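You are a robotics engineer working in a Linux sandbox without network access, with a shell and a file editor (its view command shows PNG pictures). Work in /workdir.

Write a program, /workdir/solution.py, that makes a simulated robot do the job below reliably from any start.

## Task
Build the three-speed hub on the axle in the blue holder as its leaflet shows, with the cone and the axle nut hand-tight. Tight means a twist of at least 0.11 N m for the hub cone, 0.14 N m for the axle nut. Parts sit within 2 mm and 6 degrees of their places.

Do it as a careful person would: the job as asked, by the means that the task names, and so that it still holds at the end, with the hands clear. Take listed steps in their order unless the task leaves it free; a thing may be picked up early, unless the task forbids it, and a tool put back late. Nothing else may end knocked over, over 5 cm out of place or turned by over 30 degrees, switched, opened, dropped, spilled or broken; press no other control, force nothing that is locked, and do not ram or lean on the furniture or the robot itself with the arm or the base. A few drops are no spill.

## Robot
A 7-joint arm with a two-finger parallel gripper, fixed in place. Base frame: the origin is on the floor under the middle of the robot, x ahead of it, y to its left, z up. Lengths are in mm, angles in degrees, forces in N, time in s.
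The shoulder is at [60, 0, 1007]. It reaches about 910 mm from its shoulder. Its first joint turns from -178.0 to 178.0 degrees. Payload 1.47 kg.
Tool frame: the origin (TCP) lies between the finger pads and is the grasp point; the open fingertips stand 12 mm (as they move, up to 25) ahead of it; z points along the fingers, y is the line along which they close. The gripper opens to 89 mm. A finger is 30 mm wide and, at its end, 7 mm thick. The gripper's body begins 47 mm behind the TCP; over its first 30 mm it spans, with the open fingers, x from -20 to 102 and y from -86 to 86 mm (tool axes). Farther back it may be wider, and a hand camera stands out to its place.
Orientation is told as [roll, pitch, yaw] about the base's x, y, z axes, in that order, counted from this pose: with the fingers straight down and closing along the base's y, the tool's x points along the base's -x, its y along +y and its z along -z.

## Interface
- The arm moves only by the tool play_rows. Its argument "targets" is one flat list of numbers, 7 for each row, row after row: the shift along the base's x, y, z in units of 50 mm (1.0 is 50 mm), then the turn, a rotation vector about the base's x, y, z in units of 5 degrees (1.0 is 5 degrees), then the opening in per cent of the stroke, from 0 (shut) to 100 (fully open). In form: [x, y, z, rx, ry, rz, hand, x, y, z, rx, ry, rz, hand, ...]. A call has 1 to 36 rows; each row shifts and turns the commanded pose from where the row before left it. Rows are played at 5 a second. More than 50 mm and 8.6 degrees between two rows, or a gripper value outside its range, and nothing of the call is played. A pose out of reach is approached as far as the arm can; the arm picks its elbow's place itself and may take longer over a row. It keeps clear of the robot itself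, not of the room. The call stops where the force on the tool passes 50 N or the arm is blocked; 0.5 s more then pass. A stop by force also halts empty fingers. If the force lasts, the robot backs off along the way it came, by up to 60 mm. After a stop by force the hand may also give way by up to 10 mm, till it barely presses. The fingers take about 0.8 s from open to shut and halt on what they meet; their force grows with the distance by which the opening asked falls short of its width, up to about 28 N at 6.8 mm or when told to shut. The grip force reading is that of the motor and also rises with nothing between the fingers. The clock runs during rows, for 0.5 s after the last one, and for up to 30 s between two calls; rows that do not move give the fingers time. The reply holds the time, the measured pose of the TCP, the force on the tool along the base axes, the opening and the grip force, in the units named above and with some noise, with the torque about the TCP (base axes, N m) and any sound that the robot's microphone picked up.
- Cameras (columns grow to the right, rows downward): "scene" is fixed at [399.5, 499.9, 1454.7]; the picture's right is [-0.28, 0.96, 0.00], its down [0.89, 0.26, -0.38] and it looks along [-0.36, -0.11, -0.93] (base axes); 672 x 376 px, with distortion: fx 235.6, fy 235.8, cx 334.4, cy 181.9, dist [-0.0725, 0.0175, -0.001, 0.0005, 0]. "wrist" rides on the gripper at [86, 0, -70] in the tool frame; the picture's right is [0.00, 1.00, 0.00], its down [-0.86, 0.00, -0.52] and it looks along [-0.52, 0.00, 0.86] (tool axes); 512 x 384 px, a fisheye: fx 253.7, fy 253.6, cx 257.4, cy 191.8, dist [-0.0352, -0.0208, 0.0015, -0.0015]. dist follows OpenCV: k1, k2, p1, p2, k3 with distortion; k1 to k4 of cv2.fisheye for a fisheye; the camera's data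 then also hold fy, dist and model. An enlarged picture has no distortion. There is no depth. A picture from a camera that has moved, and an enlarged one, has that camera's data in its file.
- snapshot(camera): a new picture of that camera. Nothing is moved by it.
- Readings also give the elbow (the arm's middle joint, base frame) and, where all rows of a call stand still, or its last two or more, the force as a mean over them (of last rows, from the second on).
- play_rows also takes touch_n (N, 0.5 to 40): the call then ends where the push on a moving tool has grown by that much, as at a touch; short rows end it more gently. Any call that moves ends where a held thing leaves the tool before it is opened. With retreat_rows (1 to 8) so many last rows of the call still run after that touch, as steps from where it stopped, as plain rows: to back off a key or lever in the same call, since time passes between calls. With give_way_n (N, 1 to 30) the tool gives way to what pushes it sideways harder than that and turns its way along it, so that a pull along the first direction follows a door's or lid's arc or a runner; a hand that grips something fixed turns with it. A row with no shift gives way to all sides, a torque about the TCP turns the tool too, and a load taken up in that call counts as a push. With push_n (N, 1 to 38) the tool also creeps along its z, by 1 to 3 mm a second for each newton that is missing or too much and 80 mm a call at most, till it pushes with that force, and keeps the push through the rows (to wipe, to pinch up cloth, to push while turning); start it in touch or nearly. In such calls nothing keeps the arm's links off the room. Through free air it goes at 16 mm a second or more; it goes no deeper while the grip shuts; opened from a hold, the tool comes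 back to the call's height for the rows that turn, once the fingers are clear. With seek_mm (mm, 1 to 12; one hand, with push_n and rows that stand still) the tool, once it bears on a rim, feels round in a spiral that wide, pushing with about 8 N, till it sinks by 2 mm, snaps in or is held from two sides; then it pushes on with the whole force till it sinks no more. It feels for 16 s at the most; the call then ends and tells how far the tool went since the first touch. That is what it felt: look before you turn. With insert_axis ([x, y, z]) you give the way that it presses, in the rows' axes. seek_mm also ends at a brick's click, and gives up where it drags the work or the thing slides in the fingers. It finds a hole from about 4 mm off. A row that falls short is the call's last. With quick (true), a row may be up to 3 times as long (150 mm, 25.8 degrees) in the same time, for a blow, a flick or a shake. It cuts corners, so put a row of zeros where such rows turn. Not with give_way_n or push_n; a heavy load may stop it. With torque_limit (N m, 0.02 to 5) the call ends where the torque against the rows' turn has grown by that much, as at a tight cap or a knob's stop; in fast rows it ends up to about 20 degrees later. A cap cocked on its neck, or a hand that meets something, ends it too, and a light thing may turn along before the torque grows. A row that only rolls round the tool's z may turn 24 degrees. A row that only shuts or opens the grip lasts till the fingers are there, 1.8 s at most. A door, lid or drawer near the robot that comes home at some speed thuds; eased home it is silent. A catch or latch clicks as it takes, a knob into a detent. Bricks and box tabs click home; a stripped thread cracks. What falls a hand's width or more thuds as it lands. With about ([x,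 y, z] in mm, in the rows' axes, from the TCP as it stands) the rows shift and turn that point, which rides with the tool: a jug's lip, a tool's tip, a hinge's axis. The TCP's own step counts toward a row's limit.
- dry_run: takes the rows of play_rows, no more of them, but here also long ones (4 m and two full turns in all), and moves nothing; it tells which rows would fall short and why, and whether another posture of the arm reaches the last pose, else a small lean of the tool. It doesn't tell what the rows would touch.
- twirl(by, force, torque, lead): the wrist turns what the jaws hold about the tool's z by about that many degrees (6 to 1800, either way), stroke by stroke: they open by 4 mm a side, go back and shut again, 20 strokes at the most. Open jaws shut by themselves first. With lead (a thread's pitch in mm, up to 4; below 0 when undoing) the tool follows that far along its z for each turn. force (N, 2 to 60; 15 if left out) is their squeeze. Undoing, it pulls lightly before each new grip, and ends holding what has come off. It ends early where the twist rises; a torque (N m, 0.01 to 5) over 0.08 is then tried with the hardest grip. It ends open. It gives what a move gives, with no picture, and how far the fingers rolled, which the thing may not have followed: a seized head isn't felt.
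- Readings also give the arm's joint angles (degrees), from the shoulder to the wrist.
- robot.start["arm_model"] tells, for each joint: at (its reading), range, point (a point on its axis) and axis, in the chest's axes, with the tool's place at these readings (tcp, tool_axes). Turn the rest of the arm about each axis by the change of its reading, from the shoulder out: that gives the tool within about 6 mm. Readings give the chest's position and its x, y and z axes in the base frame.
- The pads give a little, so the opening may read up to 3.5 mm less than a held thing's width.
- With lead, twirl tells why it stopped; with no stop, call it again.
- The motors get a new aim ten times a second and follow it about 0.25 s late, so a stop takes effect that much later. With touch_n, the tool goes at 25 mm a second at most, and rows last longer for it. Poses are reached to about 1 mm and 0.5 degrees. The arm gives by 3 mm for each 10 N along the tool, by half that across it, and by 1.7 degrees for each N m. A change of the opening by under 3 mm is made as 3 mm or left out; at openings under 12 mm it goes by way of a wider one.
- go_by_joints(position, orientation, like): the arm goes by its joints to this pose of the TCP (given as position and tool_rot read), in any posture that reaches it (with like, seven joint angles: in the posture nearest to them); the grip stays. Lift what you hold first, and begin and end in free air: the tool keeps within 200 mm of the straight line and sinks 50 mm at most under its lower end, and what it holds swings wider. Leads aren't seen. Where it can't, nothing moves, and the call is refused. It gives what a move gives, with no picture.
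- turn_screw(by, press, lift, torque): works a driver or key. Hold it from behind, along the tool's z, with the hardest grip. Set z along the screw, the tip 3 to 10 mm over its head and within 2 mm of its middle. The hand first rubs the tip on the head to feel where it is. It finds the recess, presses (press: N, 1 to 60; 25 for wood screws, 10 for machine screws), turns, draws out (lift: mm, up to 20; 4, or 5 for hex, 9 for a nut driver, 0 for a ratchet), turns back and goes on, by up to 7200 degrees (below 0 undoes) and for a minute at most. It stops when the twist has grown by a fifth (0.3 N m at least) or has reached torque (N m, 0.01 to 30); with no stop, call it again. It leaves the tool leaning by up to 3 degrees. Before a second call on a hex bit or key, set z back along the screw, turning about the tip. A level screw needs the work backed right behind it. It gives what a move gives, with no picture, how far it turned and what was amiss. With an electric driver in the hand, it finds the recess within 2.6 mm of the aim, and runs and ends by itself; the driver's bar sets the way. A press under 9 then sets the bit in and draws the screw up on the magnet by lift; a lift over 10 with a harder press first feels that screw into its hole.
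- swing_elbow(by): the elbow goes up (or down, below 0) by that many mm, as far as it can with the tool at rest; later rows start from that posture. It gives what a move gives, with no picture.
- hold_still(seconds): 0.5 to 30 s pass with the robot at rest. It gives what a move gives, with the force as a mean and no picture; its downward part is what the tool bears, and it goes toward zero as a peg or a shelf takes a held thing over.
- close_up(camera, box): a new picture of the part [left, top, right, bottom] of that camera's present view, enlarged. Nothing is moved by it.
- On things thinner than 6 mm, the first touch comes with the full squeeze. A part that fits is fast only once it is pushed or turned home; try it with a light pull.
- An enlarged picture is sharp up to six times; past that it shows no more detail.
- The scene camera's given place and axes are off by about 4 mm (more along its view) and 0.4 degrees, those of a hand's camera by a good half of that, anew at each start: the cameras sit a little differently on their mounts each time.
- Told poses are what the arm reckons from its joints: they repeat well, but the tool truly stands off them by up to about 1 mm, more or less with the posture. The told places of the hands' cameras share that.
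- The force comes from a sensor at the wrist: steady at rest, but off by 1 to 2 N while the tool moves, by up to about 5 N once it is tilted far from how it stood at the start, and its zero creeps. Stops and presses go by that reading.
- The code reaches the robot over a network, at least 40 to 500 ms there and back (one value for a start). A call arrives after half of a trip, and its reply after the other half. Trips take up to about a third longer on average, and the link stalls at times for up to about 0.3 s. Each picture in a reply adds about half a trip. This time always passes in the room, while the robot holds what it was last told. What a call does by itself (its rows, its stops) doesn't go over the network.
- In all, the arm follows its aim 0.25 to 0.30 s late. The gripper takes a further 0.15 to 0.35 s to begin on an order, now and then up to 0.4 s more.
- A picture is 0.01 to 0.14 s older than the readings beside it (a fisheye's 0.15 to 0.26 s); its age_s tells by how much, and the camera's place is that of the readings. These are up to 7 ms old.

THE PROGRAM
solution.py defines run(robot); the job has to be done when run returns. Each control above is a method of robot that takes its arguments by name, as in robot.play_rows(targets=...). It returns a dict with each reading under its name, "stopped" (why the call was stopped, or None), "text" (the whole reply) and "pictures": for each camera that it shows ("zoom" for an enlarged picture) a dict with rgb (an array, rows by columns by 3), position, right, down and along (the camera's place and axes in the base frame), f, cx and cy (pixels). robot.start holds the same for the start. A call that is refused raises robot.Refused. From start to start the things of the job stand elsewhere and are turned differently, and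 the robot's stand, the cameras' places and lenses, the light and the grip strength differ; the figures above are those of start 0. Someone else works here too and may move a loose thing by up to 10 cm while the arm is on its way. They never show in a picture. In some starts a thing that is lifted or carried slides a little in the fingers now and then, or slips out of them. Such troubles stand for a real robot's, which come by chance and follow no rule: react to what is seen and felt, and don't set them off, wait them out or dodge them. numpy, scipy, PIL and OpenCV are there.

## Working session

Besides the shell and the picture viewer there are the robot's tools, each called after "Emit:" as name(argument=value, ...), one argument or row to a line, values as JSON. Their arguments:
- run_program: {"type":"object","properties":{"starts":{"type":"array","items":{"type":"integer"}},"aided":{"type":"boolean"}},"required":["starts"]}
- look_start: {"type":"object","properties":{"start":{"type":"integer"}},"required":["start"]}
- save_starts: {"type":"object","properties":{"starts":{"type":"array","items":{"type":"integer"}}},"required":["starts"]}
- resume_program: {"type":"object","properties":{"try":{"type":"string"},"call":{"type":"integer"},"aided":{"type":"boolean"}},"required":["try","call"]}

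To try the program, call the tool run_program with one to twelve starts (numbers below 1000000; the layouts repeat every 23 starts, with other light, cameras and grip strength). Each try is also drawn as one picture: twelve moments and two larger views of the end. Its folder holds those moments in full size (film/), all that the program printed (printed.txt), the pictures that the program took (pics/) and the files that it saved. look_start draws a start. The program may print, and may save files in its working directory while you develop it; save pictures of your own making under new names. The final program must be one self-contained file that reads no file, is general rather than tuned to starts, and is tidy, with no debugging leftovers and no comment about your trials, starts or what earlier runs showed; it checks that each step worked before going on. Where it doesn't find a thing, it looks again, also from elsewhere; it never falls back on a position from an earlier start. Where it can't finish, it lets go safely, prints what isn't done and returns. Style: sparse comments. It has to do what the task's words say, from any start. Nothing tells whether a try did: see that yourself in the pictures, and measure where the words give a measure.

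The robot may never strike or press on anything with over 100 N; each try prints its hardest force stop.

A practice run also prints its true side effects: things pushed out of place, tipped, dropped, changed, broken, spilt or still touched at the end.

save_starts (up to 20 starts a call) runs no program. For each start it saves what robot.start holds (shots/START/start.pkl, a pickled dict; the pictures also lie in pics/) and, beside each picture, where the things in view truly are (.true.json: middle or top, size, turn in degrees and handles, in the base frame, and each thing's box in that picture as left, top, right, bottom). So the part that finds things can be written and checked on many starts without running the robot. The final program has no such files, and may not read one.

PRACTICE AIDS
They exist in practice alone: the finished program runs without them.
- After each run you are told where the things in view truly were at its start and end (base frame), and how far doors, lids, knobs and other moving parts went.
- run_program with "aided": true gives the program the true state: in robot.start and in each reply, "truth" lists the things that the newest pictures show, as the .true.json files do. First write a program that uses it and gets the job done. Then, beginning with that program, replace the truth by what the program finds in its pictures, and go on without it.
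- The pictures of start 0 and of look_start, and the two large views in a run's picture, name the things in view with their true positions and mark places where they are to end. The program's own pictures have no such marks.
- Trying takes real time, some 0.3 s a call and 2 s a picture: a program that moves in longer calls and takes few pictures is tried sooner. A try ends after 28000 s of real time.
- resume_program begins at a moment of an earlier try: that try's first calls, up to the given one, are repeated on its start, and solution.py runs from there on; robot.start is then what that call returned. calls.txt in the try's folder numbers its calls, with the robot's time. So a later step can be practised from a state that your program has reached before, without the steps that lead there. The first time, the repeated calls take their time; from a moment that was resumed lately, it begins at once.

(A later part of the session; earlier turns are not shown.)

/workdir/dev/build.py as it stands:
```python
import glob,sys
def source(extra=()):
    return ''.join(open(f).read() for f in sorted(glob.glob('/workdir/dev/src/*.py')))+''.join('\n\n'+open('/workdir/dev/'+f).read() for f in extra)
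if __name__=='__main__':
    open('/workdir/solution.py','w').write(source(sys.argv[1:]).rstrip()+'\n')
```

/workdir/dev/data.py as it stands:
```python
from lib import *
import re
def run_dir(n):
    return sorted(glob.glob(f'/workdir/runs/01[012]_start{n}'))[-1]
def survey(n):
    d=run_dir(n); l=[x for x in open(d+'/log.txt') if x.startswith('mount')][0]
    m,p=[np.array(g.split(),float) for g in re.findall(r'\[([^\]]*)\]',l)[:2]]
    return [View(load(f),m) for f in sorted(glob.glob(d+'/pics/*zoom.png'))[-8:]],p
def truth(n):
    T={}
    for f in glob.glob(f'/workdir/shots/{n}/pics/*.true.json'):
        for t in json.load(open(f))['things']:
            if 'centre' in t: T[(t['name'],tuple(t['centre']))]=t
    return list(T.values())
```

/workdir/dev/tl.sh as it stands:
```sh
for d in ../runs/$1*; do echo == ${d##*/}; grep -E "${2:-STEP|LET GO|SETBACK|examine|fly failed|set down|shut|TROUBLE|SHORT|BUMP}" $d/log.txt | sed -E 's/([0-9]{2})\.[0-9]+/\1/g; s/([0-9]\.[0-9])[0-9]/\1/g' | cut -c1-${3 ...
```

```bash
cd /workdir/dev; cat src/90_build.py
```

```text
# ---- Building ----

# The leaflet's order: part, height of its foot when seated, lowest height for the fingertips.
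STEPS = [
    ("small ball cage", 46, 45), ("sprocket driver", 42, 50), ("large ball cage", 55.3, 50), ("ball ring", 51.9, 50),
    ("clutch sleeve", 68.3, 69), ("sliding clutch", 78.7, 70), ("planet carrier", 86.7, 70), ("sun gear", 92.6, 109.5),
    ("planet gear", 93.2, 102.6), ("planet gear", 93.2, 102.6), ("planet gear", 93.2, 102.6), ("gear ring", 90.5, 91),
    ("carrier cover", 102.9, 109.7), ("thrust washer", 112.7, 109.7), ("hub shell", 61.4, 110),
    ("small ball cage", 119.5, 129.3), ("hub cone", 121.7, 130.5), ("lock washer", 136.3, 137.2),
    ("axle nut", 138, 139.8),
]
# These are too wide to be guided by the axle, so a leaning hand takes them all the way down beside it.
LED_DOWN = ("large ball cage", "ball ring")
# A planet goes in a little wide of its pin's circle, or it may catch on the sun gear's edge.
CLEAR_OF_SUN = 1.03
FAINT_EDGES = {"sun gear": 0.22, "planet gear": 0.22, "axle nut": 0.28}
# Twist that counts as tight and the one aimed for; how far over its seat the thread stops the part.
TWISTS = {"hub cone": (0.11, 0.16), "axle nut": (0.14, 0.21)}
THREADS = {"hub cone": 3.5, "axle nut": 7.2}
PITCH = 1.2


class Builder(Handler):
    def __init__(self, robot):
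        super().__init__(robot)
        self.tips = []
        self.setbacks = 0

    def carrier(self):
        return next(part for part in self.stack if part.name == "planet carrier")

    def place_of(self, name):
        """Where the part goes, from the axle."""
        if name != "planet gear":
            return np.zeros(3)
        return turn([0, 0, self.carrier().pose[3]]) @ np.r_[PINS[sum(part.name == name for part in self.stack)], 0]

    def mounting_facing(self, name):
        facing = self.arm.outward(self.axle)
        return facing + wrap(bearing(self.place_of(name)) - facing, 180) * (name == "planet gear")

    def mounting_axes(self):
        name, lean = self.held.name, upright_lean(self.grasp[1][:, 2])
        facing = self.mounting_facing(name)
        if name in LED_DOWN:
            facing -= np.copysign(70, self.arm.wrist_angle(self.arm.at, self.arm.axes))
        elif name == "carrier cover":
            facing += wrap(self.carrier().pose[3] - bearing(hand_axes(facing, lean) @ self.grasp[1][:, 0]), 120)
        return hand_axes(facing, lean)

    def sight(self):
        """Measures the held part and the axle's tip in one picture; gives the tip."""
        arm, part, axes = self.arm, self.held, self.mounting_axes()
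        ahead, clutter = heading(bearing(axes[:, 0])), self.heights(0) > 0
        options = []
        for aside in range(-45, 46, 15):
            foot = self.tip + 12 * UP - max(part.shape.radius + 50, 72) * (turn([0, 0, aside]) @ ahead)
            at = foot - axes @ self.grasp[0]
            unfit = not (arm.reaches(at, axes) and arm.steady(at, axes))
            beneath = clutter[self.round_about(foot, part.shape.radius + 15)].mean()
            options.append((beneath + abs(aside) / 500 + unfit, at))
        self.carry(min(options, key=lambda option: option[0])[1], axes)
        expected = self.held_pose()
        view = arm.look([self.tip, expected[:3] - part.shape.radius * ahead + part.shape.height * UP], 12)
        score, pose = match(view, part.shape, expected, 6, False)
        log('sight', score, part.score, (pose - expected)[:3] @ axes, arm.width, np.int32(arm.joints))
        leeway = 1 + 0.5 * self.setbacks
        astray = apart(pose, expected) > leeway
        if astray or score < 0.75 * part.score:
            slid = best_of(match(view, part.shape, raised(expected, -drop), 7, False, (1, 1, 1, 3, 3, 3))
                           for drop in range(6))
            log('SLID', slid[0], (slid[1] - expected)[:3] @ axes, (slid[1] - expected)[3:], part.name, score, (pose - expected)[:3] @ axes)
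            if slid[0] > score + (-0.03 if astray else 0.1):
                score, pose = slid
        shift = np.linalg.norm((pose - expected)[:3])
        if score < 0.2 or lean_of(pose) > 6 or shift > (7 if part.name in ON_PEGS else leeway + 0.3):
            raise Setback("the part has shifted in the fingers")
        part.pose, part.score = pose, score
        self.hold(part)
        score, tip = match(view, AXLE_TIP, np.r_[self.tip, 0, 0, 0], 2.5)
        log('tip', score, tip[:2] - self.tip[:2])
        if score < 0.4:
            return self.tip
        self.tips = (self.tips or [self.axle[:2]]) + [tip[:2]]
        self.axle = np.r_[np.median(self.tips, axis=0), self.level]
        return self.tip + np.clip(tip[:3] - self.tip, -0.3, 0.3)

    def feed(self, bottom):
        """Lowers the hand to that height, yielding to a chamfer; tells whether it got there."""
        arm, free, blocked = self.arm, self.arm.force, 0
        for _ in range(12):
            if not arm.move(np.r_[arm.aim[:2], bottom], step=2, touch_n=3.5) or arm.at[2] < bottom + 1.2:
                return True
            touch = arm.at[2]
            arm.shift(-2 * UP, step=1, rest=2)
            push = arm.force - free
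            log('touch', touch - bottom, arm.at[2] - touch, push)
            aside = np.hypot(*push[:2])
            if push[2] > 3.5 or touch - arm.at[2] < 0.7:
                blocked += 1 if aside > 1 else 2
            arm.shift(np.r_[0.6 * push[:2] / max(aside, 1.5), max(0, arm.at[2] - arm.aim[2])])
            if blocked >= 5:
                break
        return False

    def feel_grasp(self):
        """Takes how far the part has slid along the line of sight from the height at which it met the axle."""
        pose = self.held_pose()
        ray, rise = pose[:3] - self.arm.at - self.arm.axes @ CAMERA, self.tip[2] - pose[2]
        if abs(rise) < 7:
            self.held.pose = pose + np.r_[ray * rise / ray[2], 0, 0, 0]
            self.hold(self.held)
            log('FELT', rise, self.grasp[0])

    def lowest_for(self, floor):
        fingers = vec(15, 0, tip_reach(self.arm.width)) @ abs(self.arm.aim_axes[2])
        return max(self.level + floor + fingers, self.tip[2] - PALM + 2)

    def mount(self, seat, floor):
        arm, name, as_picked = self.arm, self.held.name, self.grasp[0]
        for nudge in (0, 0.8, -0.8):
            tip = self.sight()
            axes, place = self.mounting_axes(), self.place_of(name)
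            entry = tip + CLEAR_OF_SUN * place + nudge * heading(bearing(axes[:, 0])) - axes @ self.grasp[0]
            bottom = entry[2] - AXLE_TOP + seat + THREADS.get(name, 0)
            arm.move(entry + 10 * UP, axes)
            arm.settle(entry + 3 * UP, axes)
            self.last_seen = self.tip
            arrived = self.feed(bottom if name in LED_DOWN else max(bottom, self.lowest_for(floor)))
            log('fed', arrived, self.held_pose()[:3] - self.axle, arm.at[:2] - entry[:2], arm.at[2] - bottom, arm.force, 't', arm.reply['time'])
            if arrived:
                self.release()
            elif np.linalg.norm(self.grasp[0] - as_picked) > 1:
                self.feel_grasp()
            arm.move(np.r_[arm.aim[:2], entry[2] + 10], step=20 if arrived else 4)
            if arrived:
                return
        raise Setback("the part does not go on")

    def coax(self, part, seat, floor):
        """Takes hold of a part that hangs over its seat, and works it down."""
        arm, width = self.arm, HOLDS[part.name][0]
        at, axes = grasp_pose(Part(part.name, np.r_[part.middle[:2], part.pose[2], 0, 0, 0]),
                              self.mounting_facing(part.name), 0, self.level)
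        bottom = max(at[2] - part.pose[2] + self.level + seat + THREADS.get(part.name, 0), self.lowest_for(floor))
        at[2] = max(at[2], bottom + 3)
        arm.opening = width + 9
        self.travel(np.r_[at[:2], self.tip[2] + 35], axes)
        arm.move(at, step=3, touch_n=4)
        arm.grip(width - 3)
        for twist in (7, -7, 0):
            arm.move(arm.aim + 0.02 * self.place_of(part.name), turn([0, 0, twist]) @ axes)
        log('coax', arm.width, arm.force, arm.at - at)
        self.feed(bottom)
        self.release()
        arm.move(np.r_[arm.aim[:2], self.tip[2] + 35], step=20)

    def follow_pins(self, view):
        carrier = self.carrier()
        trials = [slide(view, PIN_TIPS, np.r_[carrier.pose[:3], carrier.pose[3] + spin, 0, 0], 0.5)
                  for spin in range(-60, 60, 2)]
        pose = max(trials, key=lambda trial: trial[0] + 0.12 * (abs(trial[1][3] - carrier.pose[3]) < 5))[1]
        carrier.pose[3] = refine([view], PIN_TIPS, pose, (0.3, 0.3, 0, 5, 0, 0))[1][3]

    def view_hub(self, name, seat, aside=0):
        """A picture of the place where the part goes."""
        arm, shape, place = self.arm, SHAPES[name], self.place_of(name)
        facing = arm.outward(self.axle)
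        if place.any():
            facing += np.clip(wrap(bearing(place) - facing), -90, 90)
        self.travel(self.tip + 35 * UP, hand_axes(facing + aside))
        view = arm.look(self.axle + (seat + shape.height / 2) * UP, max(shape.radius, 22) + 12)
        view.screens.append(screen_of(np.r_[self.axle, 0, 0, 0], (0, 4.9, 40, AXLE_TOP)))
        return view

    def make_out(self, view, name, seat, play):
        """The part as this picture shows it on the axle or its pin, or None."""
        shape = SHAPES[name]
        if name in ("sun gear", "planet gear", "gear ring"):
            self.follow_pins(view)
        expected = np.r_[self.axle + self.place_of(name) + seat * UP, 0, 0, 0]
        paint, (inner, outer, z), _, _ = LOOKS[name]
        mask = np.float32(paints(view.rgb, self.mat, view.scale_at(expected[:3]))[paint])
        for rises in (np.arange(0, play + 1, 2), np.arange(play + 2, min(AXLE_TOP - seat, 30), 1.5)):
            score, pose = best_of(match(view, shape, raised(expected, rise), 1, True, (0.3, 0.3, 1.5, 5, 2, 2))
                                  for rise in rises)
            ring = np.c_[circle((inner + outer) / 2), np.full(120, z)] + pose[:3]
            colour = view.sample(mask, view.project(ring)) @ view.shows(ring) / max(view.shows(ring).sum(), 1)
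            log('inspect', name, score, colour, pose - expected, truly(self, name))
            if (score > FAINT_EDGES.get(name, 0.36) and colour > 0.4) or (score > 0.48 and name not in ON_PEGS):
                return Part(name, pose, score)
        return None

    def inspect(self, name, seat, play=0.0):
        """The part, or None, and whether it sits within play of its seat; in doubt, views from other sides decide."""
        seated, hanging = [], []
        for aside in (0, 50, -50):
            part = self.make_out(self.view_hub(name, seat, aside), name, seat, play)
            if part:
                home = part.pose[2] - self.level < seat + play + 2 and lean_of(part.pose) < 6
                (seated if home else hanging).append(part)
            if len(seated) > len(hanging):
                return seated[-1], True
        return (hanging[0] if hanging else None), False

    def regrip(self, at, facing, width):
        """Opens, turns the wrist back to that facing and takes hold again."""
        arm = self.arm
        arm.grip(width + 10)
        self.fly(np.r_[at[:2], max(at[2], arm.aim[2])], hand_axes(facing))
        arm.trust_readings(0.7)
        arm.move(at, hand_axes(facing), step=4, touch_n=5, rest=1)
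        slack = arm.twist
        arm.grip(0)
        log('regrip', arm.at - at, arm.width, arm.reply['grip_force'], slack, arm.twist, arm.force)
        if not -2 < arm.width - width < 3.5:
            raise Setback("the fingers did not close on the part")
        return slack

    def draw_tight(self, slack, wanted):
        """Turns on in small steps; gives the highest twist, as the mean over two steps."""
        arm, twists, most = self.arm, [0.0], 0.0
        for count in range(16):
            arm.move(arm.aim, turn([0, 0, -5]) @ arm.aim_axes)
            twists.append(arm.twist - slack)
            most = max(most, np.mean(twists[-2:]))
            log('  twist', arm.twist - slack, arm.width)
            if most >= wanted or (count >= 4 and most < 0.05):
                break
        return most

    def screw(self, part, floor):
        """Runs the part down its thread and draws it tight; gives the twist that it stood."""
        arm, width, (tight, wanted) = self.arm, HOLDS[part.name][0], TWISTS[part.name]
        at = self.axle + (floor + tip_reach(width)) * UP
        flats, most, snug, pulls, turned = part.pose[3] + 30, 0.0, False, 0, 0.0
        for _ in range(40):
            start = arm.outward(at) + (30 if snug else 120)
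            facing = start + wrap(flats - start, 60)
            slack = self.regrip(at, facing, width)
            if snug:
                twist = self.draw_tight(slack, wanted)
                snug = twist >= 0.05
                most, pulls = (max(most, twist), pulls + 1) if snug else (0.0, 0)
            else:
                stroke = [(arm.aim, hand_axes(facing - 7.5 * k)) for k in range(1, 33)]
                snug = arm.follow(stroke, torque_limit=0.68 * tight)
            flats = bearing(arm.axes[:, 0])
            turned += wrap(facing - flats - 120) + 120
            log('stroke', snug, wrap(facing - flats - 180) + 180, arm.twist, arm.force, truly(self, part.name))
            if pulls >= (2 if most >= wanted else 3) or (not snug and turned / 360 > THREADS[part.name] / PITCH + 3):
                break
        arm.grip(width + 10)
        arm.shift(30 * UP, step=10)
        return most

    def tighten(self, part, seat, floor):
        for spare in (0.02, 0.0):
            twist = self.screw(part, floor)
            found, seated = self.inspect(part.name, seat)
            if seated and twist > TWISTS[part.name][0] + spare:
                print(f"The {part.name} stands a twist of {twist:.2f} N m.")
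                return found
            part = found or part
        raise Trouble(f"the {part.name} did not come tight")

    def recover(self):
        """Gets the hand empty and up after a setback."""
        arm = self.arm
        if arm.held_width:
            return self.set_down()
        if self.held:
            self.last_seen, width, self.held = self.held_pose()[:3], HOLDS[self.held.name][0], None
            arm.grip(width + 6)
        else:
            arm.grip(max(arm.width + 6, arm.opening))
        arm.shift(max(30, self.tip[2] + 40 - arm.at[2] if apart(arm.at, self.axle) < 60 else 0) * UP, step=10)

    def fit(self, name, seat, floor):
        """Brings one part onto its seat, trying again after setbacks."""
        play, upset, self.setbacks, self.last_seen = THREADS.get(name, 0), False, 0, None
        for _ in range(12):
            try:
                if upset:
                    self.recover()
                else:
                    self.fetch(name, *(([38], 60) if name in LED_DOWN else ([0],)))
                    self.mount(seat, floor)
                upset = False
                if self.left_at_hub():
                    part, seated = self.inspect(name, seat, play)
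                    for _ in range(3):
                        if part and not seated:
                            self.coax(part, seat, floor)
                            part, seated = self.inspect(name, seat, play)
                    if seated:
                        return self.tighten(part, seat, floor) if play else part
                elif name in ("planet gear", "carrier cover"):
                    self.follow_pins(self.view_hub(name, seat))
            except Setback as setback:
                print(f"{name}: {setback}")
                log('SETBACK', setback, self.arm.at - self.axle, self.arm.width, self.arm.stopped, checkpoint(self))
                upset, self.setbacks = True, self.setbacks + 1
        raise Trouble(f"the {name} could not be fitted")

    def clear_holder(self):
        """Moves aside the parts that the growing hub would keep the hand from."""
        hub = [Part(name, np.r_[self.axle + seat * UP, 0, 0, 0]) for name, seat, _ in STEPS]
        for part in [part for part in self.loose if apart(part.pose, self.axle) < 110]:
            self.stack = hub[:max(count for count, other in enumerate(hub) if other.name == part.name)]
            hemmed_in, self.stack = not self.plan_grasp(part, range(-24, 31, 6)), []
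            if hemmed_in and self.plan_grasp(part, ANY_LEAN):
                try:
                    self.pick(part, ANY_LEAN)
                    self.set_down()
                except Setback as setback:
                    print(f"{part.name}: {setback}")
                    self.recover()

    def build(self):
        self.find_holder()
        self.calibrate()
        self.survey([step[0] for step in STEPS])
        self.clear_holder()
        self.assemble()

    def assemble(self):
        for step in STEPS[len(self.stack):]:
            log('STEP', len(self.stack), step[0], checkpoint(self))
            self.stack.append(self.fit(*step))
        self.fly(self.arm.within_reach(self.tip + 150 * UP, self.arm.aim_axes), self.arm.aim_axes)

    def give_up(self):
        """Leaves the hand empty and clear."""
        try:
            if self.fixtures is not None:
                self.recover()
            else:
                self.arm.shift(40 * UP)
        except (Trouble, self.arm.robot.Refused) as trouble:
            print(f"While letting go: {trouble}")


def run(robot):
    builder = Builder(robot)
    try:
        builder.build()
        print("The hub is built; the cone and the axle nut are tight.")
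    except Exception as trouble:
        log('STOPPED', __import__('traceback').format_exc())
        builder.give_up()
        undone = [name for name, _, _ in STEPS[len(builder.stack):]]
        print(f"Stopped: {trouble}. Not fitted: {', '.join(undone) or 'nothing'}.")
```

```bash
cd /workdir/dev; cat src/00_head.py src/40_arm.py
```

```text
"""Builds the three-speed hub on the axle in the blue holder, in the order of its leaflet.

Lengths are in mm and angles in degrees. A part's pose is [x, y, z of its foot, yaw, lean about x, lean about y].
"""
from functools import cached_property

import cv2
import numpy as np
from scipy.ndimage import map_coordinates, maximum_filter1d
from scipy.optimize import least_squares
from scipy.spatial.transform import Rotation

UP = np.array([0.0, 0.0, 1.0])
OVER = np.diag([1.0, -1.0, -1.0])


def vec(*values):
    return np.array(values, float)


def turn(rotvec):
    return Rotation.from_rotvec(rotvec, degrees=True).as_matrix()


def turn_between(start, end):
    return Rotation.from_matrix(end @ start.T).as_rotvec(degrees=True)


def wrap(angle, period=360.0):
    return (angle + period / 2) % period - period / 2


def bearing(v):
    return np.degrees(np.arctan2(v[1], v[0]))


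def heading(angle):
    return vec(np.cos(np.radians(angle)), np.sin(np.radians(angle)), 0)


def apart(a, b):
    return np.hypot(a[0] - b[0], a[1] - b[1])


def axes_of(pose):
    return turn([pose[4], pose[5], 0]) @ turn([0, 0, pose[3]])


def raised(pose, by):
    return pose + vec(0, 0, by, 0, 0, 0)


def lean_of(pose):
    return np.hypot(pose[4], pose[5])


def pose_from(origin, axes):
    hinge = np.cross(UP, axes[:, 2])
    size = np.linalg.norm(hinge)
    lean = (hinge / size if size > 1e-9 else vec(1, 0, 0)) * np.degrees(np.arctan2(size, axes[2, 2]))
    return vec(*origin, bearing(turn(-lean) @ axes[:, 0]), lean[0], lean[1])


# ---- Arm ----

CAMERA = vec(86, 0, -70)
PALM = 47.0
STROKE = 88.8
FOLDED = 220.0


class Trouble(Exception):
    """The job cannot go on."""


class Setback(Trouble):
    """Something went amiss that another attempt may put right."""


def tip_reach(width):
    """How far the fingertips stand ahead of the TCP at this opening."""
    return np.sqrt(54.67 ** 2 - ((width - 18.8) / 2) ** 2) - 29.87


def hand_axes(facing, lean=0.0):
    """Fingers down with the camera on the side of facing; lean swings the fingertips to that side."""
    return turn([0, 0, facing]) @ turn([0, -lean, 0]) @ OVER


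def hand_points(width):
    """Points that fill the fingers, their links, the body and the camera, in the tool's frame."""
    tip, half = tip_reach(width), width / 2
    boxes = [((-15, half, tip - 8), (15, half + 7, tip), 3.5), ((-15, half, -25), (15, half + 16, tip - 8), 6),
             ((-15, half, -75), (15, 54 + 0.38 * width, -25), 9), ((-27, 0, -80), (30, 52, -PALM), 9),
             ((-58, 0, -120), (-30, 18, -81), 9), ((30, 0, -120), (108, 16, -64), 9),
             ((-45, 0, -290), (45, 52, -80), 15)]
    points = np.vstack([np.stack(np.meshgrid(*[np.linspace(a, b, int((b - a) / step) + 2) for a, b in zip(low, high)]),
                                 -1).reshape(-1, 3) for low, high, step in boxes])
    return np.vstack([points, points * (1, -1, 1)])


class Arm:
    def __init__(self, robot):
        self.robot = robot
        self.mount = np.zeros(6)
        self.note(robot.start)
        self.aim, self.aim_axes = self.at.copy(), self.axes.copy()
        self.opening = STROKE
        self.held_width = 0.0
        self.lens, self.camera_places, self.camera_facings = robot.start["pictures"]["wrist"], [], []
        self.note_camera(View(self.lens))
        joints = np.array(robot.start["arm_model"]["point"])
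        self.shoulder = joints[0] + robot.start["chest position"]
        self.upper_arm, self.forearm = np.linalg.norm(joints[[3, 5]] - joints[[1, 3]], axis=1)
        self.span = self.upper_arm + self.forearm
        hand = np.array(robot.start["arm_model"]["tcp"]) - joints[5]
        self.hand_length = abs(hand @ robot.start["arm_model"]["axis"][6])
        self.hand_offset = np.sqrt(hand @ hand - self.hand_length ** 2)

    def note(self, reply):
        self.reply = reply
        self.at = np.array(reply["position"], float)
        self.axes = Rotation.from_euler("xyz", reply["tool_rot"], degrees=True).as_matrix() @ hand_axes(180)
        self.force = np.array(reply["force"], float)
        self.twist = reply["ft_torque"][2]
        self.width = reply["grip_width"]
        self.joints = reply["joint angles"]
        self.stopped = reply["stopped"]

    def note_camera(self, view):
        self.camera_places.append((view.picture["position"] - self.at) @ self.axes)
        self.camera_facings.append(self.axes.T @ view.told_axes)

    def call(self, control, **arguments):
        """Runs a control after which the commanded pose is where the tool stands."""
        self.note(getattr(self.robot, control)(**arguments))
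        self.aim, self.aim_axes = self.at.copy(), self.axes.copy()

    def outward(self, point):
        return bearing(point[:2] - self.shoulder[:2])

    def wrist_angle(self, at, axes):
        return wrap(self.outward(at - self.hand_length * axes[:, 2]) - bearing(axes[:, 1]) - 90)

    def wrist(self, at, axes):
        flange = at - self.hand_length * axes[:, 2]
        inward = np.cross(axes[:, 2], np.cross(self.shoulder - flange, axes[:, 2]))
        return flange + self.hand_offset * inward / (np.linalg.norm(inward) + 1e-6)

    def stretch(self, at, axes):
        return np.linalg.norm(self.wrist(at, axes) - self.shoulder)

    def reaches(self, at, axes, spare=6.0):
        return (apart(self.wrist(at, axes), self.shoulder) > 190 and self.stretch(at, axes) < self.span - spare
                and abs(self.wrist_angle(at, axes)) < 160)

    def steady(self, at, axes):
        """With the upper arm upright and the hand in line with the forearm, the arm is near a singular posture."""
        stretch, to_wrist = self.stretch(at, axes), self.wrist(at, axes) - self.shoulder
        cosine = (self.upper_arm ** 2 + stretch ** 2 - self.forearm ** 2) / (2 * self.upper_arm * stretch)
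        rise = np.arcsin(to_wrist[2] / stretch) + np.arccos(min(1, cosine))
        forearm = to_wrist - self.upper_arm * (np.cos(rise) * heading(bearing(to_wrist)) + np.sin(rise) * UP)
        bend = np.arccos(np.clip(forearm @ axes[:, 2] / np.linalg.norm(forearm), -1, 1))
        return np.hypot(np.degrees(rise) - 80, np.degrees(bend)) > 19

    def forearm_points(self, at, axes):
        """The forearm's underside, in the posture that has the wrist low."""
        wrist, flange = self.wrist(at, axes), at - self.hand_length * axes[:, 2]
        wrist[2] = flange[2] - abs(wrist[2] - flange[2])
        way = (self.shoulder - wrist) / np.linalg.norm(self.shoulder - wrist)
        underside = [55 * (np.cross(way, UP) * np.sin(a) - UP * np.cos(a)) for a in np.linspace(-1.5, 1.5, 13)]
        return (wrist + np.arange(-50, 200, 12)[:, None, None] * way + underside).reshape(-1, 3)

    def within_reach(self, at, axes, spare=12.0):
        """The nearest place, inward or outward, at which the arm is neither stretched nor folded up."""
        way = heading(self.outward(at)) * (1 if self.stretch(at, axes) < FOLDED else -1)
        places = (at + shift * way for shift in range(0, 400, 3))
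        return next((place for place in places if FOLDED <= self.stretch(place, axes) <= self.span - spare), at)

    def follow(self, poses, step=40.0, rest=0, **options):
        """Plays straight rows through (position, axes) poses; tells whether the call was stopped."""
        rows, at, axes = [], self.aim, self.aim_axes
        hand = float(np.clip(100 * self.opening / STROKE, 0, 100))
        for next_at, next_axes in poses:
            shift, swing = next_at - at, turn_between(axes, next_axes)
            count = int(max(1, np.ceil(np.linalg.norm(shift) / step), np.ceil(np.linalg.norm(swing) / 8)))
            rows += [[*(shift / count / 50), *(swing / count / 5), hand]] * count
            at, axes = next_at, next_axes
        rows += [[0, 0, 0, 0, 0, 0, hand]] * rest
        for batch in np.array_split(rows, -(-len(rows) // 36)):
            self.note(self.robot.play_rows(targets=batch.ravel().tolist(), **options))
            self.aim = self.aim + 50 * batch[:, :3].sum(0)
            if 'out of reach' in self.reply['text']: log('SHORT', self.at, self.aim, np.int32(self.joints), self.stretch(self.at, self.axes) - self.span, self.reply['text'].split('as the arm can')[-1][:60].replace(chr(10), ' '))
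            # A row that falls short ends the call without counting as a stop.
            if self.stopped or np.linalg.norm(self.at - self.aim) > 10:
                break
        if self.stopped and shift.any():
            at = at + shift * ((self.at - at) @ shift) / (shift @ shift)
        if (np.linalg.norm(self.at - at) > 4 or np.linalg.norm(turn_between(self.axes, axes)) > 2
                or "the measured one" in (self.stopped or "")):
            at, axes = self.at, self.axes
        self.aim, self.aim_axes = np.array(at, float), axes
        if self.held_width and (self.width < self.held_width - 3.5 or "left the tool" in (self.stopped or "")):
            self.held_width = 0.0
            raise Setback("the part slipped from the fingers")
        return bool(self.stopped)

    def move(self, at, axes=None, **options):
        return self.follow([(np.array(at, float), self.aim_axes if axes is None else axes)], **options)

    def shift(self, by, **options):
        return self.move(self.aim + by, **options)

    def trust_readings(self, share):
        self.aim = self.aim + share * (self.at - self.aim)
        self.aim_axes = turn(share * turn_between(self.aim_axes, self.axes)) @ self.aim_axes

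    def swing_to(self, start, end, count=1):
        """Poses between two poses that turn the wrist the way its range allows, and mostly while it leans little."""
        (at, axes), (end_at, end_axes) = start, end
        facing, end_facing = bearing(axes[:, 1]) + 90, bearing(end_axes[:, 1]) + 90
        lean, end_lean = np.degrees(np.arcsin([axes[2, 0], end_axes[2, 0]]))
        rough = (wrap(self.outward(end_at) - self.outward(at))
                 + self.wrist_angle(at, axes) - self.wrist_angle(end_at, end_axes))
        swing = rough + wrap(end_facing - facing - rough)
        early = np.clip((abs(end_lean) - abs(lean)) / 40, -1, 1)
        pace = np.hypot(swing * (1 + abs(early)), end_lean - lean)
        count = int(max(count, np.linalg.norm(end_at - at) // 30 + 1, pace // 7.5 + 1))
        poses = []
        for k in np.arange(1, count) / count:
            turned = hand_axes(facing + swing * k * (1 + early * (1 - k)), lean + (end_lean - lean) * k)
            poses.append((self.within_reach(at + (end_at - at) * k, turned, 6), turned))
        return poses + [end]

    def grip(self, opening):
        self.opening = float(np.clip(opening, 0, STROKE))
        self.move(self.aim, rest=2)

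    def settle(self, at, axes, within=0.3, tries=8):
        """Comes down on a pose until it stands there; the joints stick at shorter steps."""
        bias = np.zeros(3)
        for attempt in range(tries):
            dodge = heading(self.outward(at) + 90) * 2.0 * (attempt > 0)
            self.follow([(at + bias + dodge + 3 * UP, axes), (at + bias + 1.5 * UP, axes), (at + bias, axes)], rest=1)
            if apart(self.at, at) < within * (1 + attempt / tries):
                break
            bias -= (self.at - at) / (attempt + 1.5)

    def snapshot(self, camera):
        return View(self.robot.snapshot(camera=camera)["pictures"][camera], self.mount * (camera == "wrist"))

    def look(self, points, margin):
        """An enlarged wrist picture round these points; the tool's pose is taken anew from its camera."""
        place, facing = np.mean(self.camera_places, 0), Rotation.from_matrix(self.camera_facings).mean().as_matrix()
        camera_axes = self.axes @ facing
        wide = View(dict(self.lens, position=self.at + self.axes @ place, right=camera_axes[:, 0],
                         down=camera_axes[:, 1], along=camera_axes[:, 2]), self.mount)
        rim = np.vstack([camera_axes.T[:2], -camera_axes.T[:2]]) * margin
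        pixels = wide.project((np.atleast_2d(points)[:, None] + rim).reshape(-1, 3))
        middle, half = (pixels.min(0) + pixels.max(0)) / 2, max(np.ptp(pixels, axis=0).max() / 2, 42)
        size = np.array(wide.rgb.shape[1::-1])
        middle = np.clip(middle, 30, size - 30)
        box = [int(v) for v in (*np.maximum(middle - half, 0), *np.minimum(middle + half, size))]
        view = View(self.robot.close_up(camera="wrist", box=box)["pictures"]["zoom"], self.mount)
        self.note_camera(view)
        self.axes = view.told_axes @ facing.T
        self.at = view.picture["position"] - self.axes @ place
        view.screens.append(self.finger_screen())
        return view

    def finger_screen(self):
        at, axes, half, tip = self.at, self.axes, self.width / 2, tip_reach(self.width)

        def hides(points, eye):
            start = (points - at) @ axes
            rays = (eye - at) @ axes - start + 1e-9
            hidden = np.zeros(points.shape[:-1], bool)
            for near, far in ((half - 0.3, half + 14), (-half + 0.3, -half - 14)):
                a, b = (vec(-16.5, near, -60) - start) / rays, (vec(16.5, far, tip + 0.5) - start) / rays
                hidden |= np.maximum(a, b).min(-1) > np.maximum(np.minimum(a, b).max(-1), 0)
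            return hidden

        return hides
```

```bash
cd /workdir/dev; python3 mock2.py $(seq 12 22) 2>&1 | tail -15; python3 build.py t_drop3.py; tail -3 ../solution.py
```

```text
12 19 ok 698 carrier:30 gear:30 cone:24 {}
13 19 ok 740 gear:60 driver:6 ring:0 carrier:30 nut:30 {}
14 19 ok 701 sleeve:24 carrier:30 cone:-6 {}
15 19 ok 668 nut:42 {}
16 19 ok 701 sleeve:54 cone:-18 {}
17 19 ok 680 driver:18 carrier:42 {}
18 19 ok 735 gear:6 gear:36 cover:6 shell:12 {}
19 19 ok 672 driver:6 {}
20 19 ok 672 cage:0 {}
21 19 ok 679 sleeve:24 carrier:12 {}
22 19 ok 686 gear:24 nut:6 {}
        except Trouble as t:
            print(name, dropped, 'TROUBLE', t, end='; '); log('TROUBLE', t); b.give_up()
            if dropped and 'found' in str(t): break
```

Emit:
run_program(
  starts=[96,95,98,90],
)

```text
start 96: the program ran to its end; ended at 357 s after 128 calls; force stops 0; side effects: none; picture: runs/054_start96/film.png
truly, at the start (base frame, mm): small ball cage middle [45.0, 554.0, 761.0], turned -46.0 degrees; sprocket driver middle [239.0, 766.0, 753.0], turned 48.0 degrees; large ball cage middle [113.0, 720.0, 743.0], turned 104.0 degrees; ball ring middle [384.0, 352.0, 747.0], turned -158.0 degrees; clutch sleeve middle [323.0, 270.0, 745.0], turned -44.0 degrees; sliding clutch middle [231.0, 550.0, 744.0], turned -9.0 degrees; planet carrier middle [207.0, 654.0, 751.0], turned 53.0 degrees; sun gear middle [97.0, 655.0, 744.0], turned 72.0 degrees; planet gear middle [429.0, 525.0, 744.0], turned -112.0 degrees; planet gear middle [513.0, 209.0, 744.0], turned 151.0 degrees; planet gear middle [269.0, 583.0, 744.0], turned 78.0 degrees; gear ring middle [300.0, 420.0, 746.0], turned -175.0 degrees; carrier cover middle [682.0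, 415.0, 745.0], turned -73.0 degrees; thrust washer middle [109.0, 488.0, 760.0], turned -46.0 degrees; hub shell middle [480.0, 429.0, 774.0], turned -85.0 degrees; small ball cage middle [77.0, 521.0, 761.0], turned -46.0 degrees
truly, at the end (base frame, mm): small ball cage middle [45.0, 554.0, 761.0], turned -46.0 degrees; sprocket driver middle [239.0, 766.0, 753.0], turned 48.0 degrees; large ball cage middle [113.0, 720.0, 743.0], turned 104.0 degrees; sliding clutch middle [231.0, 550.0, 744.0], turned -9.0 degrees; planet carrier middle [207.0, 654.0, 751.0], turned 53.0 degrees; sun gear middle [97.0, 655.0, 744.0], turned 72.0 degrees; planet gear middle [429.0, 525.0, 744.0], turned -112.0 degrees; planet gear middle [269.0, 583.0, 744.0], turned 78.0 degrees; thrust washer middle [109.0, 488.0, 760.0], turned -46.0 degrees; hub shell middle [480.0, 429.0, 774.0], turned -85.0 degrees; small ball cage middle [77.0, 521.0, 761.0], turned -46.0 degrees; lock washer middle [141.0, 455.0, 760.0], turned -46.0 degrees; hub cone middle [204.0, 406.0, 747.0], turned 46.0 degrees; axle nut middle [599.0, 351.0, 744.0], turned 42.0 degrees; pedal dust cap middle [-25.0, 704.0, 756.0], turned -45.0 degrees; race cup middle [25.0, 781.0, 745.0], turned -45.0 degrees
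ball ring True TROUBLE the ball ring was not found;

start 95: the program ran to its end; ended at 714 s after 320 calls; force stops 0; side effects: none; picture: runs/054_start95/film.png
truly, at the start (base frame, mm): small ball cage middle [442.0, 428.0, 761.0], turned -92.0 degrees; sprocket driver middle [560.0, 537.0, 753.0], turned -176.0 degrees; large ball cage middle [487.0, 217.0, 743.0], turned 39.0 degrees; ball ring middle [617.0, 320.0, 747.0], turned 108.0 degrees; clutch sleeve middle [548.0, 386.0, 745.0], turned 175.0 degrees; sliding clutch middle [702.0, 375.0, 744.0], turned -112.0 degrees; planet carrier middle [693.0, 453.0, 751.0], turned 1.0 degrees; sun gear middle [506.0, 383.0, 744.0], turned 22.0 degrees; planet gear middle [446.0, 26.0, 744.0], turned 152.0 degrees; planet gear middle [380.0, 240.0, 744.0], turned 3.0 degrees; planet gear middle [529.0, -18.0, 744.0], turned -179.0 degrees; gear ring middle [600.0, 58.0, 746.0], turned -39.0 degrees; carrier cover middle [695.0, 225.0, 745.0], turned -67.0 degrees; thrust washer middle [439.0, 336.0, 760.0], turned -92.0 degrees; hub shell middle [453.0, 100.0, 774.0], turned -25.0 degrees; small ball cage middle [440.0, 382.0, 761.0], turned -92.0 degrees
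truly, at the end (base frame, mm): small ball cage middle [442.0, 428.0, 761.0], turned -92.0 degrees; sprocket driver middle [530.0, 498.0, 753.0], turned 76.0 degrees; large ball cage middle [487.0, 217.0, 743.0], turned 39.0 degrees; ball ring middle [609.0, 321.0, 747.0], turned -48.0 degrees; clutch sleeve middle [548.0, 386.0, 745.0], turned 175.0 degrees; sliding clutch middle [702.0, 375.0, 744.0], turned -112.0 degrees; planet carrier middle [450.0, 130.0, 751.0], turned 54.0 degrees; sun gear middle [506.0, 383.0, 744.0], turned 22.0 degrees; planet gear middle [446.0, 26.0, 744.0], turned 152.0 degrees; planet gear middle [380.0, 240.0, 744.0], turned 3.0 degrees; planet gear middle [529.0, -18.0, 744.0], turned -179.0 degrees; gear ring middle [600.0, 58.0, 746.0], turned -39.0 degrees; carrier cover middle [418.0, 530.0, 745.0], turned 136.0 degrees; thrust washer middle [439.0, 336.0, 760.0], turned -92.0 degrees; hub shell middle [609.0, -95.0, 774.0], turned -97.0 degrees; small ball cage middle [440.0, 382.0, 761.0], turned -92.0 degrees
ball ring ok 2; sprocket driver ok 1; hub shell ok 1; planet carrier ok 1; carrier cover ok 1; hub cone ok 1;

start 98: the program ran to its end; ended at 688 s after 310 calls; force stops 0; side effects: none; picture: runs/054_start98/film.png
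truly, at the start (base frame, mm): small ball cage middle [362.0, 403.0, 761.0], turned -94.0 degrees; sprocket driver middle [494.0, 493.0, 753.0], turned 12.0 degrees; large ball cage middle [386.0, 193.0, 743.0], turned -82.0 degrees; ball ring middle [539.0, 315.0, 747.0], turned 139.0 degrees; clutch sleeve middle [483.0, 54.0, 745.0], turned 73.0 degrees; sliding clutch middle [636.0, 466.0, 744.0], turned -93.0 degrees; planet carrier middle [385.0, 478.0, 751.0], turned 64.0 degrees; sun gear middle [619.0, 271.0, 744.0], turned -4.0 degrees; planet gear middle [465.0, 121.0, 744.0], turned -59.0 degrees; planet gear middle [459.0, 219.0, 744.0], turned -132.0 degrees; planet gear middle [332.0, 104.0, 744.0], turned -125.0 degrees; gear ring middle [468.0, -28.0, 746.0], turned 75.0 degrees; carrier cover middle [408.0, 103.0, 745.0], turned -130.0 degrees; thrust washer middle [355.0, 311.0, 760.0], turned -94.0 degrees; hub shell middle [576.0, -72.0, 774.0], turned -136.0 degrees; small ball cage middle [358.0, 357.0, 761.0], turned -94.0 degrees
truly, at the end (base frame, mm): small ball cage middle [362.0, 403.0, 761.0], turned -94.0 degrees; sprocket driver middle [496.0, 513.0, 753.0], turned 172.0 degrees; large ball cage middle [386.0, 193.0, 743.0], turned -82.0 degrees; ball ring middle [496.0, 369.0, 747.0], turned 92.0 degrees; clutch sleeve middle [483.0, 54.0, 745.0], turned 73.0 degrees; sliding clutch middle [636.0, 466.0, 744.0], turned -93.0 degrees; planet carrier middle [593.0, 337.0, 751.0], turned -94.0 degrees; sun gear middle [619.0, 271.0, 744.0], turned -4.0 degrees; planet gear middle [465.0, 121.0, 744.0], turned -59.0 degrees; planet gear middle [459.0, 219.0, 744.0], turned -132.0 degrees; planet gear middle [332.0, 104.0, 744.0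], turned -125.0 degrees; gear ring middle [468.0, -28.0, 746.0], turned 75.0 degrees; carrier cover middle [385.0, 496.0, 745.0], turned -12.0 degrees; thrust washer middle [355.0, 311.0, 760.0], turned -94.0 degrees; hub shell middle [592.0, 1.0, 774.0], turned 52.0 degrees; small ball cage middle [358.0, 357.0, 761.0], turned -94.0 degrees
ball ring ok 1; sprocket driver ok 1; hub shell ok 1; planet carrier ok 1; carrier cover ok 1; hub cone ok 1;

start 90: the program ran to its end; ended at 838 s after 320 calls; force stops 0; side effects: none; picture: runs/054_start90/film.png
truly, at the start (base frame, mm): small ball cage middle [590.0, 94.0, 761.0], turned -117.0 degrees; sprocket driver middle [479.0, -124.0, 753.0], turned -135.0 degrees; large ball cage middle [773.0, -103.0, 743.0], turned 68.0 degrees; ball ring middle [643.0, -81.0, 747.0], turned 105.0 degrees; sliding clutch middle [744.0, 68.0, 744.0], turned -12.0 degrees; planet carrier middle [797.0, -13.0, 751.0], turned 18.0 degrees; planet gear middle [408.0, -167.0, 744.0], turned 174.0 degrees; planet gear middle [441.0, -210.0, 744.0], turned 2.0 degrees; planet gear middle [380.0, -200.0, 744.0], turned -105.0 degrees; gear ring middle [340.0, -137.0, 746.0], turned 52.0 degrees; carrier cover middle [571.0, -306.0, 745.0], turned 126.0 degrees; thrust washer middle [548.0, 12.0, 760.0], turned -117.0 degrees; hub shell middle [472.0, -390.0, 774.0], turned -54.0 degrees; small ball cage middle [569.0, 53.0, 761.0], turned -117.0 degrees; hub cone middle [433.0, -37.0, 747.0], turned 94.0 degrees; axle nut middle [354.0, -323.0, 744.0], turned 97.0 degrees
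truly, at the end (base frame, mm): small ball cage middle [590.0, 94.0, 761.0], turned -117.0 degrees; sprocket driver middle [707.0, 184.0, 753.0], turned 96.0 degrees; large ball cage middle [773.0, -103.0, 743.0], turned 68.0 degrees; ball ring middle [638.0, -42.0, 747.0], turned 73.0 degrees; sliding clutch middle [744.0, 68.0, 744.0], turned -12.0 degrees; planet carrier middle [457.0, -109.0, 751.0], turned -63.0 degrees; planet gear middle [408.0, -167.0, 744.0], turned 174.0 degrees; planet gear middle [441.0, -210.0, 744.0], turned 2.0 degrees; planet gear middle [380.0, -200.0, 744.0], turned -105.0 degrees; gear ring middle [340.0, -137.0, 746.0], turned 52.0 degrees; carrier cover middle [728.0, -19.0, 745.0], turned 5.0 degrees; thrust washer middle [548.0, 12.0, 760.0], turned -117.0 degrees; hub shell middle [478.0, -358.0, 774.0], turned -120.0 degrees; small ball cage middle [569.0, 53.0, 761.0], turned -117.0 degrees; lock washer middle [528.0, -29.0, 760.0], turned -117.0 degrees; hub cone middle [422.0, -279.0, 747.0], turned -9.0 degrees
ball ring ok 1; sprocket driver ok 1; hub shell ok 1; planet carrier ok 1; carrier cover ok 1; hub cone ok 1;
```

```bash
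cd /workdir/dev; bash tl.sh 054 'drawn|SETBACK [^l]|fly failed|TROUBLE|SHORT|BUMP|set down|STEP' 125
```

```text
== 054_start90
STEP ball ring 40 t=75
set down [630 -38 770] 144 60 [0.1 -0.3 2.4] [-67 63 47 130 -36 -28 -40]
drawn over 30 [0.5 -1.2 2.8] 57 6.2
set down [637 -42 762] -0.1 -0.1 [0.2 -0.2 0.2] [-4 36 0 101 0 42 0]
STEP sprocket driver 31 t=213
set down [679 168 768] 103 60 [0.5 -0.3 -0.6] [-22 66 48 118 14 -55 -51]
set down [706 184 778] 0.0 0.0 [0.8 0.1 0.0] [14 53 1 68 -1 58 0]
STEP hub shell 30 t=342
set down [460 -364 776] 65 60 [0.1 0.0 -0.4] [-92 40 35 118 66 41 -141]
set down [478 -358 822] -0.0 -0.0 [0.3 -0.2 0.1] [-57 26 18 108 -11 47 7]
STEP planet carrier 38 t=476
set down [440 -124 763] 95 60 [0.9 -0.5 0.0] [-50 23 5 140 80 59 -161]
set down [456 -108 762] -0.0 -0.0 [-0.2 0.3 -0.0] [-8 12 -6 141 3 26 -2]
STEP carrier cover 43 t=614
set down [728 -19 768] -0.0 -0.0 [0.0 0.2 -0.1] [-3 52 2 71 -2 55 -29]
STEP hub cone 42 t=686
set down [413 -277 767] 137 60 [-0.0 0.1 -0.2] [-49 18 -3 148 128 52 -167]
set down [410 -270 765] 90 60 [0.3 0.1 -0.3] [-62 51 23 155 0 -82 -20]
set down [422 -278 769] -0.1 -0.1 [-0.1 -0.3 0.2] [-28 18 -9 131 5 31 -4]
== 054_start95
STEP ball ring 38 t=58
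SETBACK the part is not where it was [-30 160 67] 82 None t=126
set down [618 306 777] -119 -36 [0.1 0.6 0.2] [27 54 -15 72 50 73 52]
drawn over -30 [-0.3 0.5 -0.1] 57 3.1
set down [609 321 763] 0.0 0.0 [-0.3 -0.0 -0.0] [40 47 -13 83 12 50 -7]
STEP sprocket driver 33 t=208
set down [516 510 782] -120 -36 [0.4 0.0 -1.5] [58 65 2 50 -38 76 -64]
drawn over -30 [0.1 0.8 0.3] 73 4.1
set down [529 498 779] -0.1 -0.1 [0.3 0.8 -0.1] [43 56 5 62 -5 61 2]
STEP hub shell 31 t=323
set down [588 -59 777] 66 60 [0.7 -0.1 8.1] [-7 41 1 143 0 -65 0]
set down [593 -96 798] -114 -36 [0.7 -0.4 -0.3] [0 61 -19 52 13 103 -6]
set down [598 -97 790] -64 -36 [0.3 0.0 2.2] [-1 64 -18 49 14 104 -6]
set down [608 -93 823] -0.0 -0.0 [0.6 0.3 -0.1] [9 28 -21 106 13 48 -8]
STEP planet carrier 35 t=493
set down [449 130 763] -0.2 -0.2 [0.1 -0.5 -0.0] [13 12 4 141 -1 26 1]
STEP carrier cover 40 t=560
set down [417 533 773] 18 18 [-0.6 0.0 -0.4] [56 38 -1 100 22 27 -50]
set down [417 529 769] -0.1 -0.1 [-0.3 -0.2 -0.3] [68 47 -16 82 14 52 -8]
STEP hub cone 30 t=658
set down [512 50 770] 0.0 0.0 [0.4 -0.6 -0.1] [-18 19 24 131 -14 31 10]
== 054_start96
STEP ball ring 32 t=67
set down [385 314 772] 149 60 [0.4 0.0 0.5] [82 55 -37 154 -2 -80 33]
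drawn over 30 [0.2 -1.3 1.4] 57 2.9
TROUBLE the ball ring was not found
== 054_start98
STEP ball ring 39 t=172
set down [507 365 770] 144 60 [0.6 -0.0 0.0] [102 64 -48 129 35 -26 41]
drawn over 30 [-0.9 0.0 1.5] 57 3.4
set down [495 368 763] 0.2 0.2 [-0.0 0.0 -0.1] [37 34 2 104 -2 40 1]
STEP sprocket driver 32 t=278
set down [477 506 778] 143 60 [0.4 -0.8 -1.1] [110 73 -61 116 0 -17 75]
drawn over 30 [-0.5 -0.4 -0.4] 73 3.1
set down [495 512 779] -0.3 -0.3 [0.5 0.3 -0.4] [48 53 1 68 -1 58 1]
STEP hub shell 36 t=390
set down [576 10 775] 66 60 [0.5 0.6 -0.3] [38 26 -25 134 -124 37 167]
set down [592 1.0 823] -0.0 -0.0 [0.1 -0.0 0.1] [19 23 -21 112 11 45 -7]
STEP planet carrier 42 t=495
set down [593 337 768] 30 30 [0.4 0.4 -0.0] [35 36 -1 116 13 -2 -11]
set down [591 337 764] 0.0 0.0 [0.0 0.0 -0.3] [40 45 -10 85 9 49 -5]
STEP carrier cover 32 t=579
set down [384 497 769] 0.0 0.0 [0.7 -0.2 0.0] [34 41 26 96 -23 47 14]
STEP hub cone 37 t=633
set down [513 -95 770] 0.2 0.2 [0.5 0.0 0.2] [-2 18 -9 130 5 31 -4]
```

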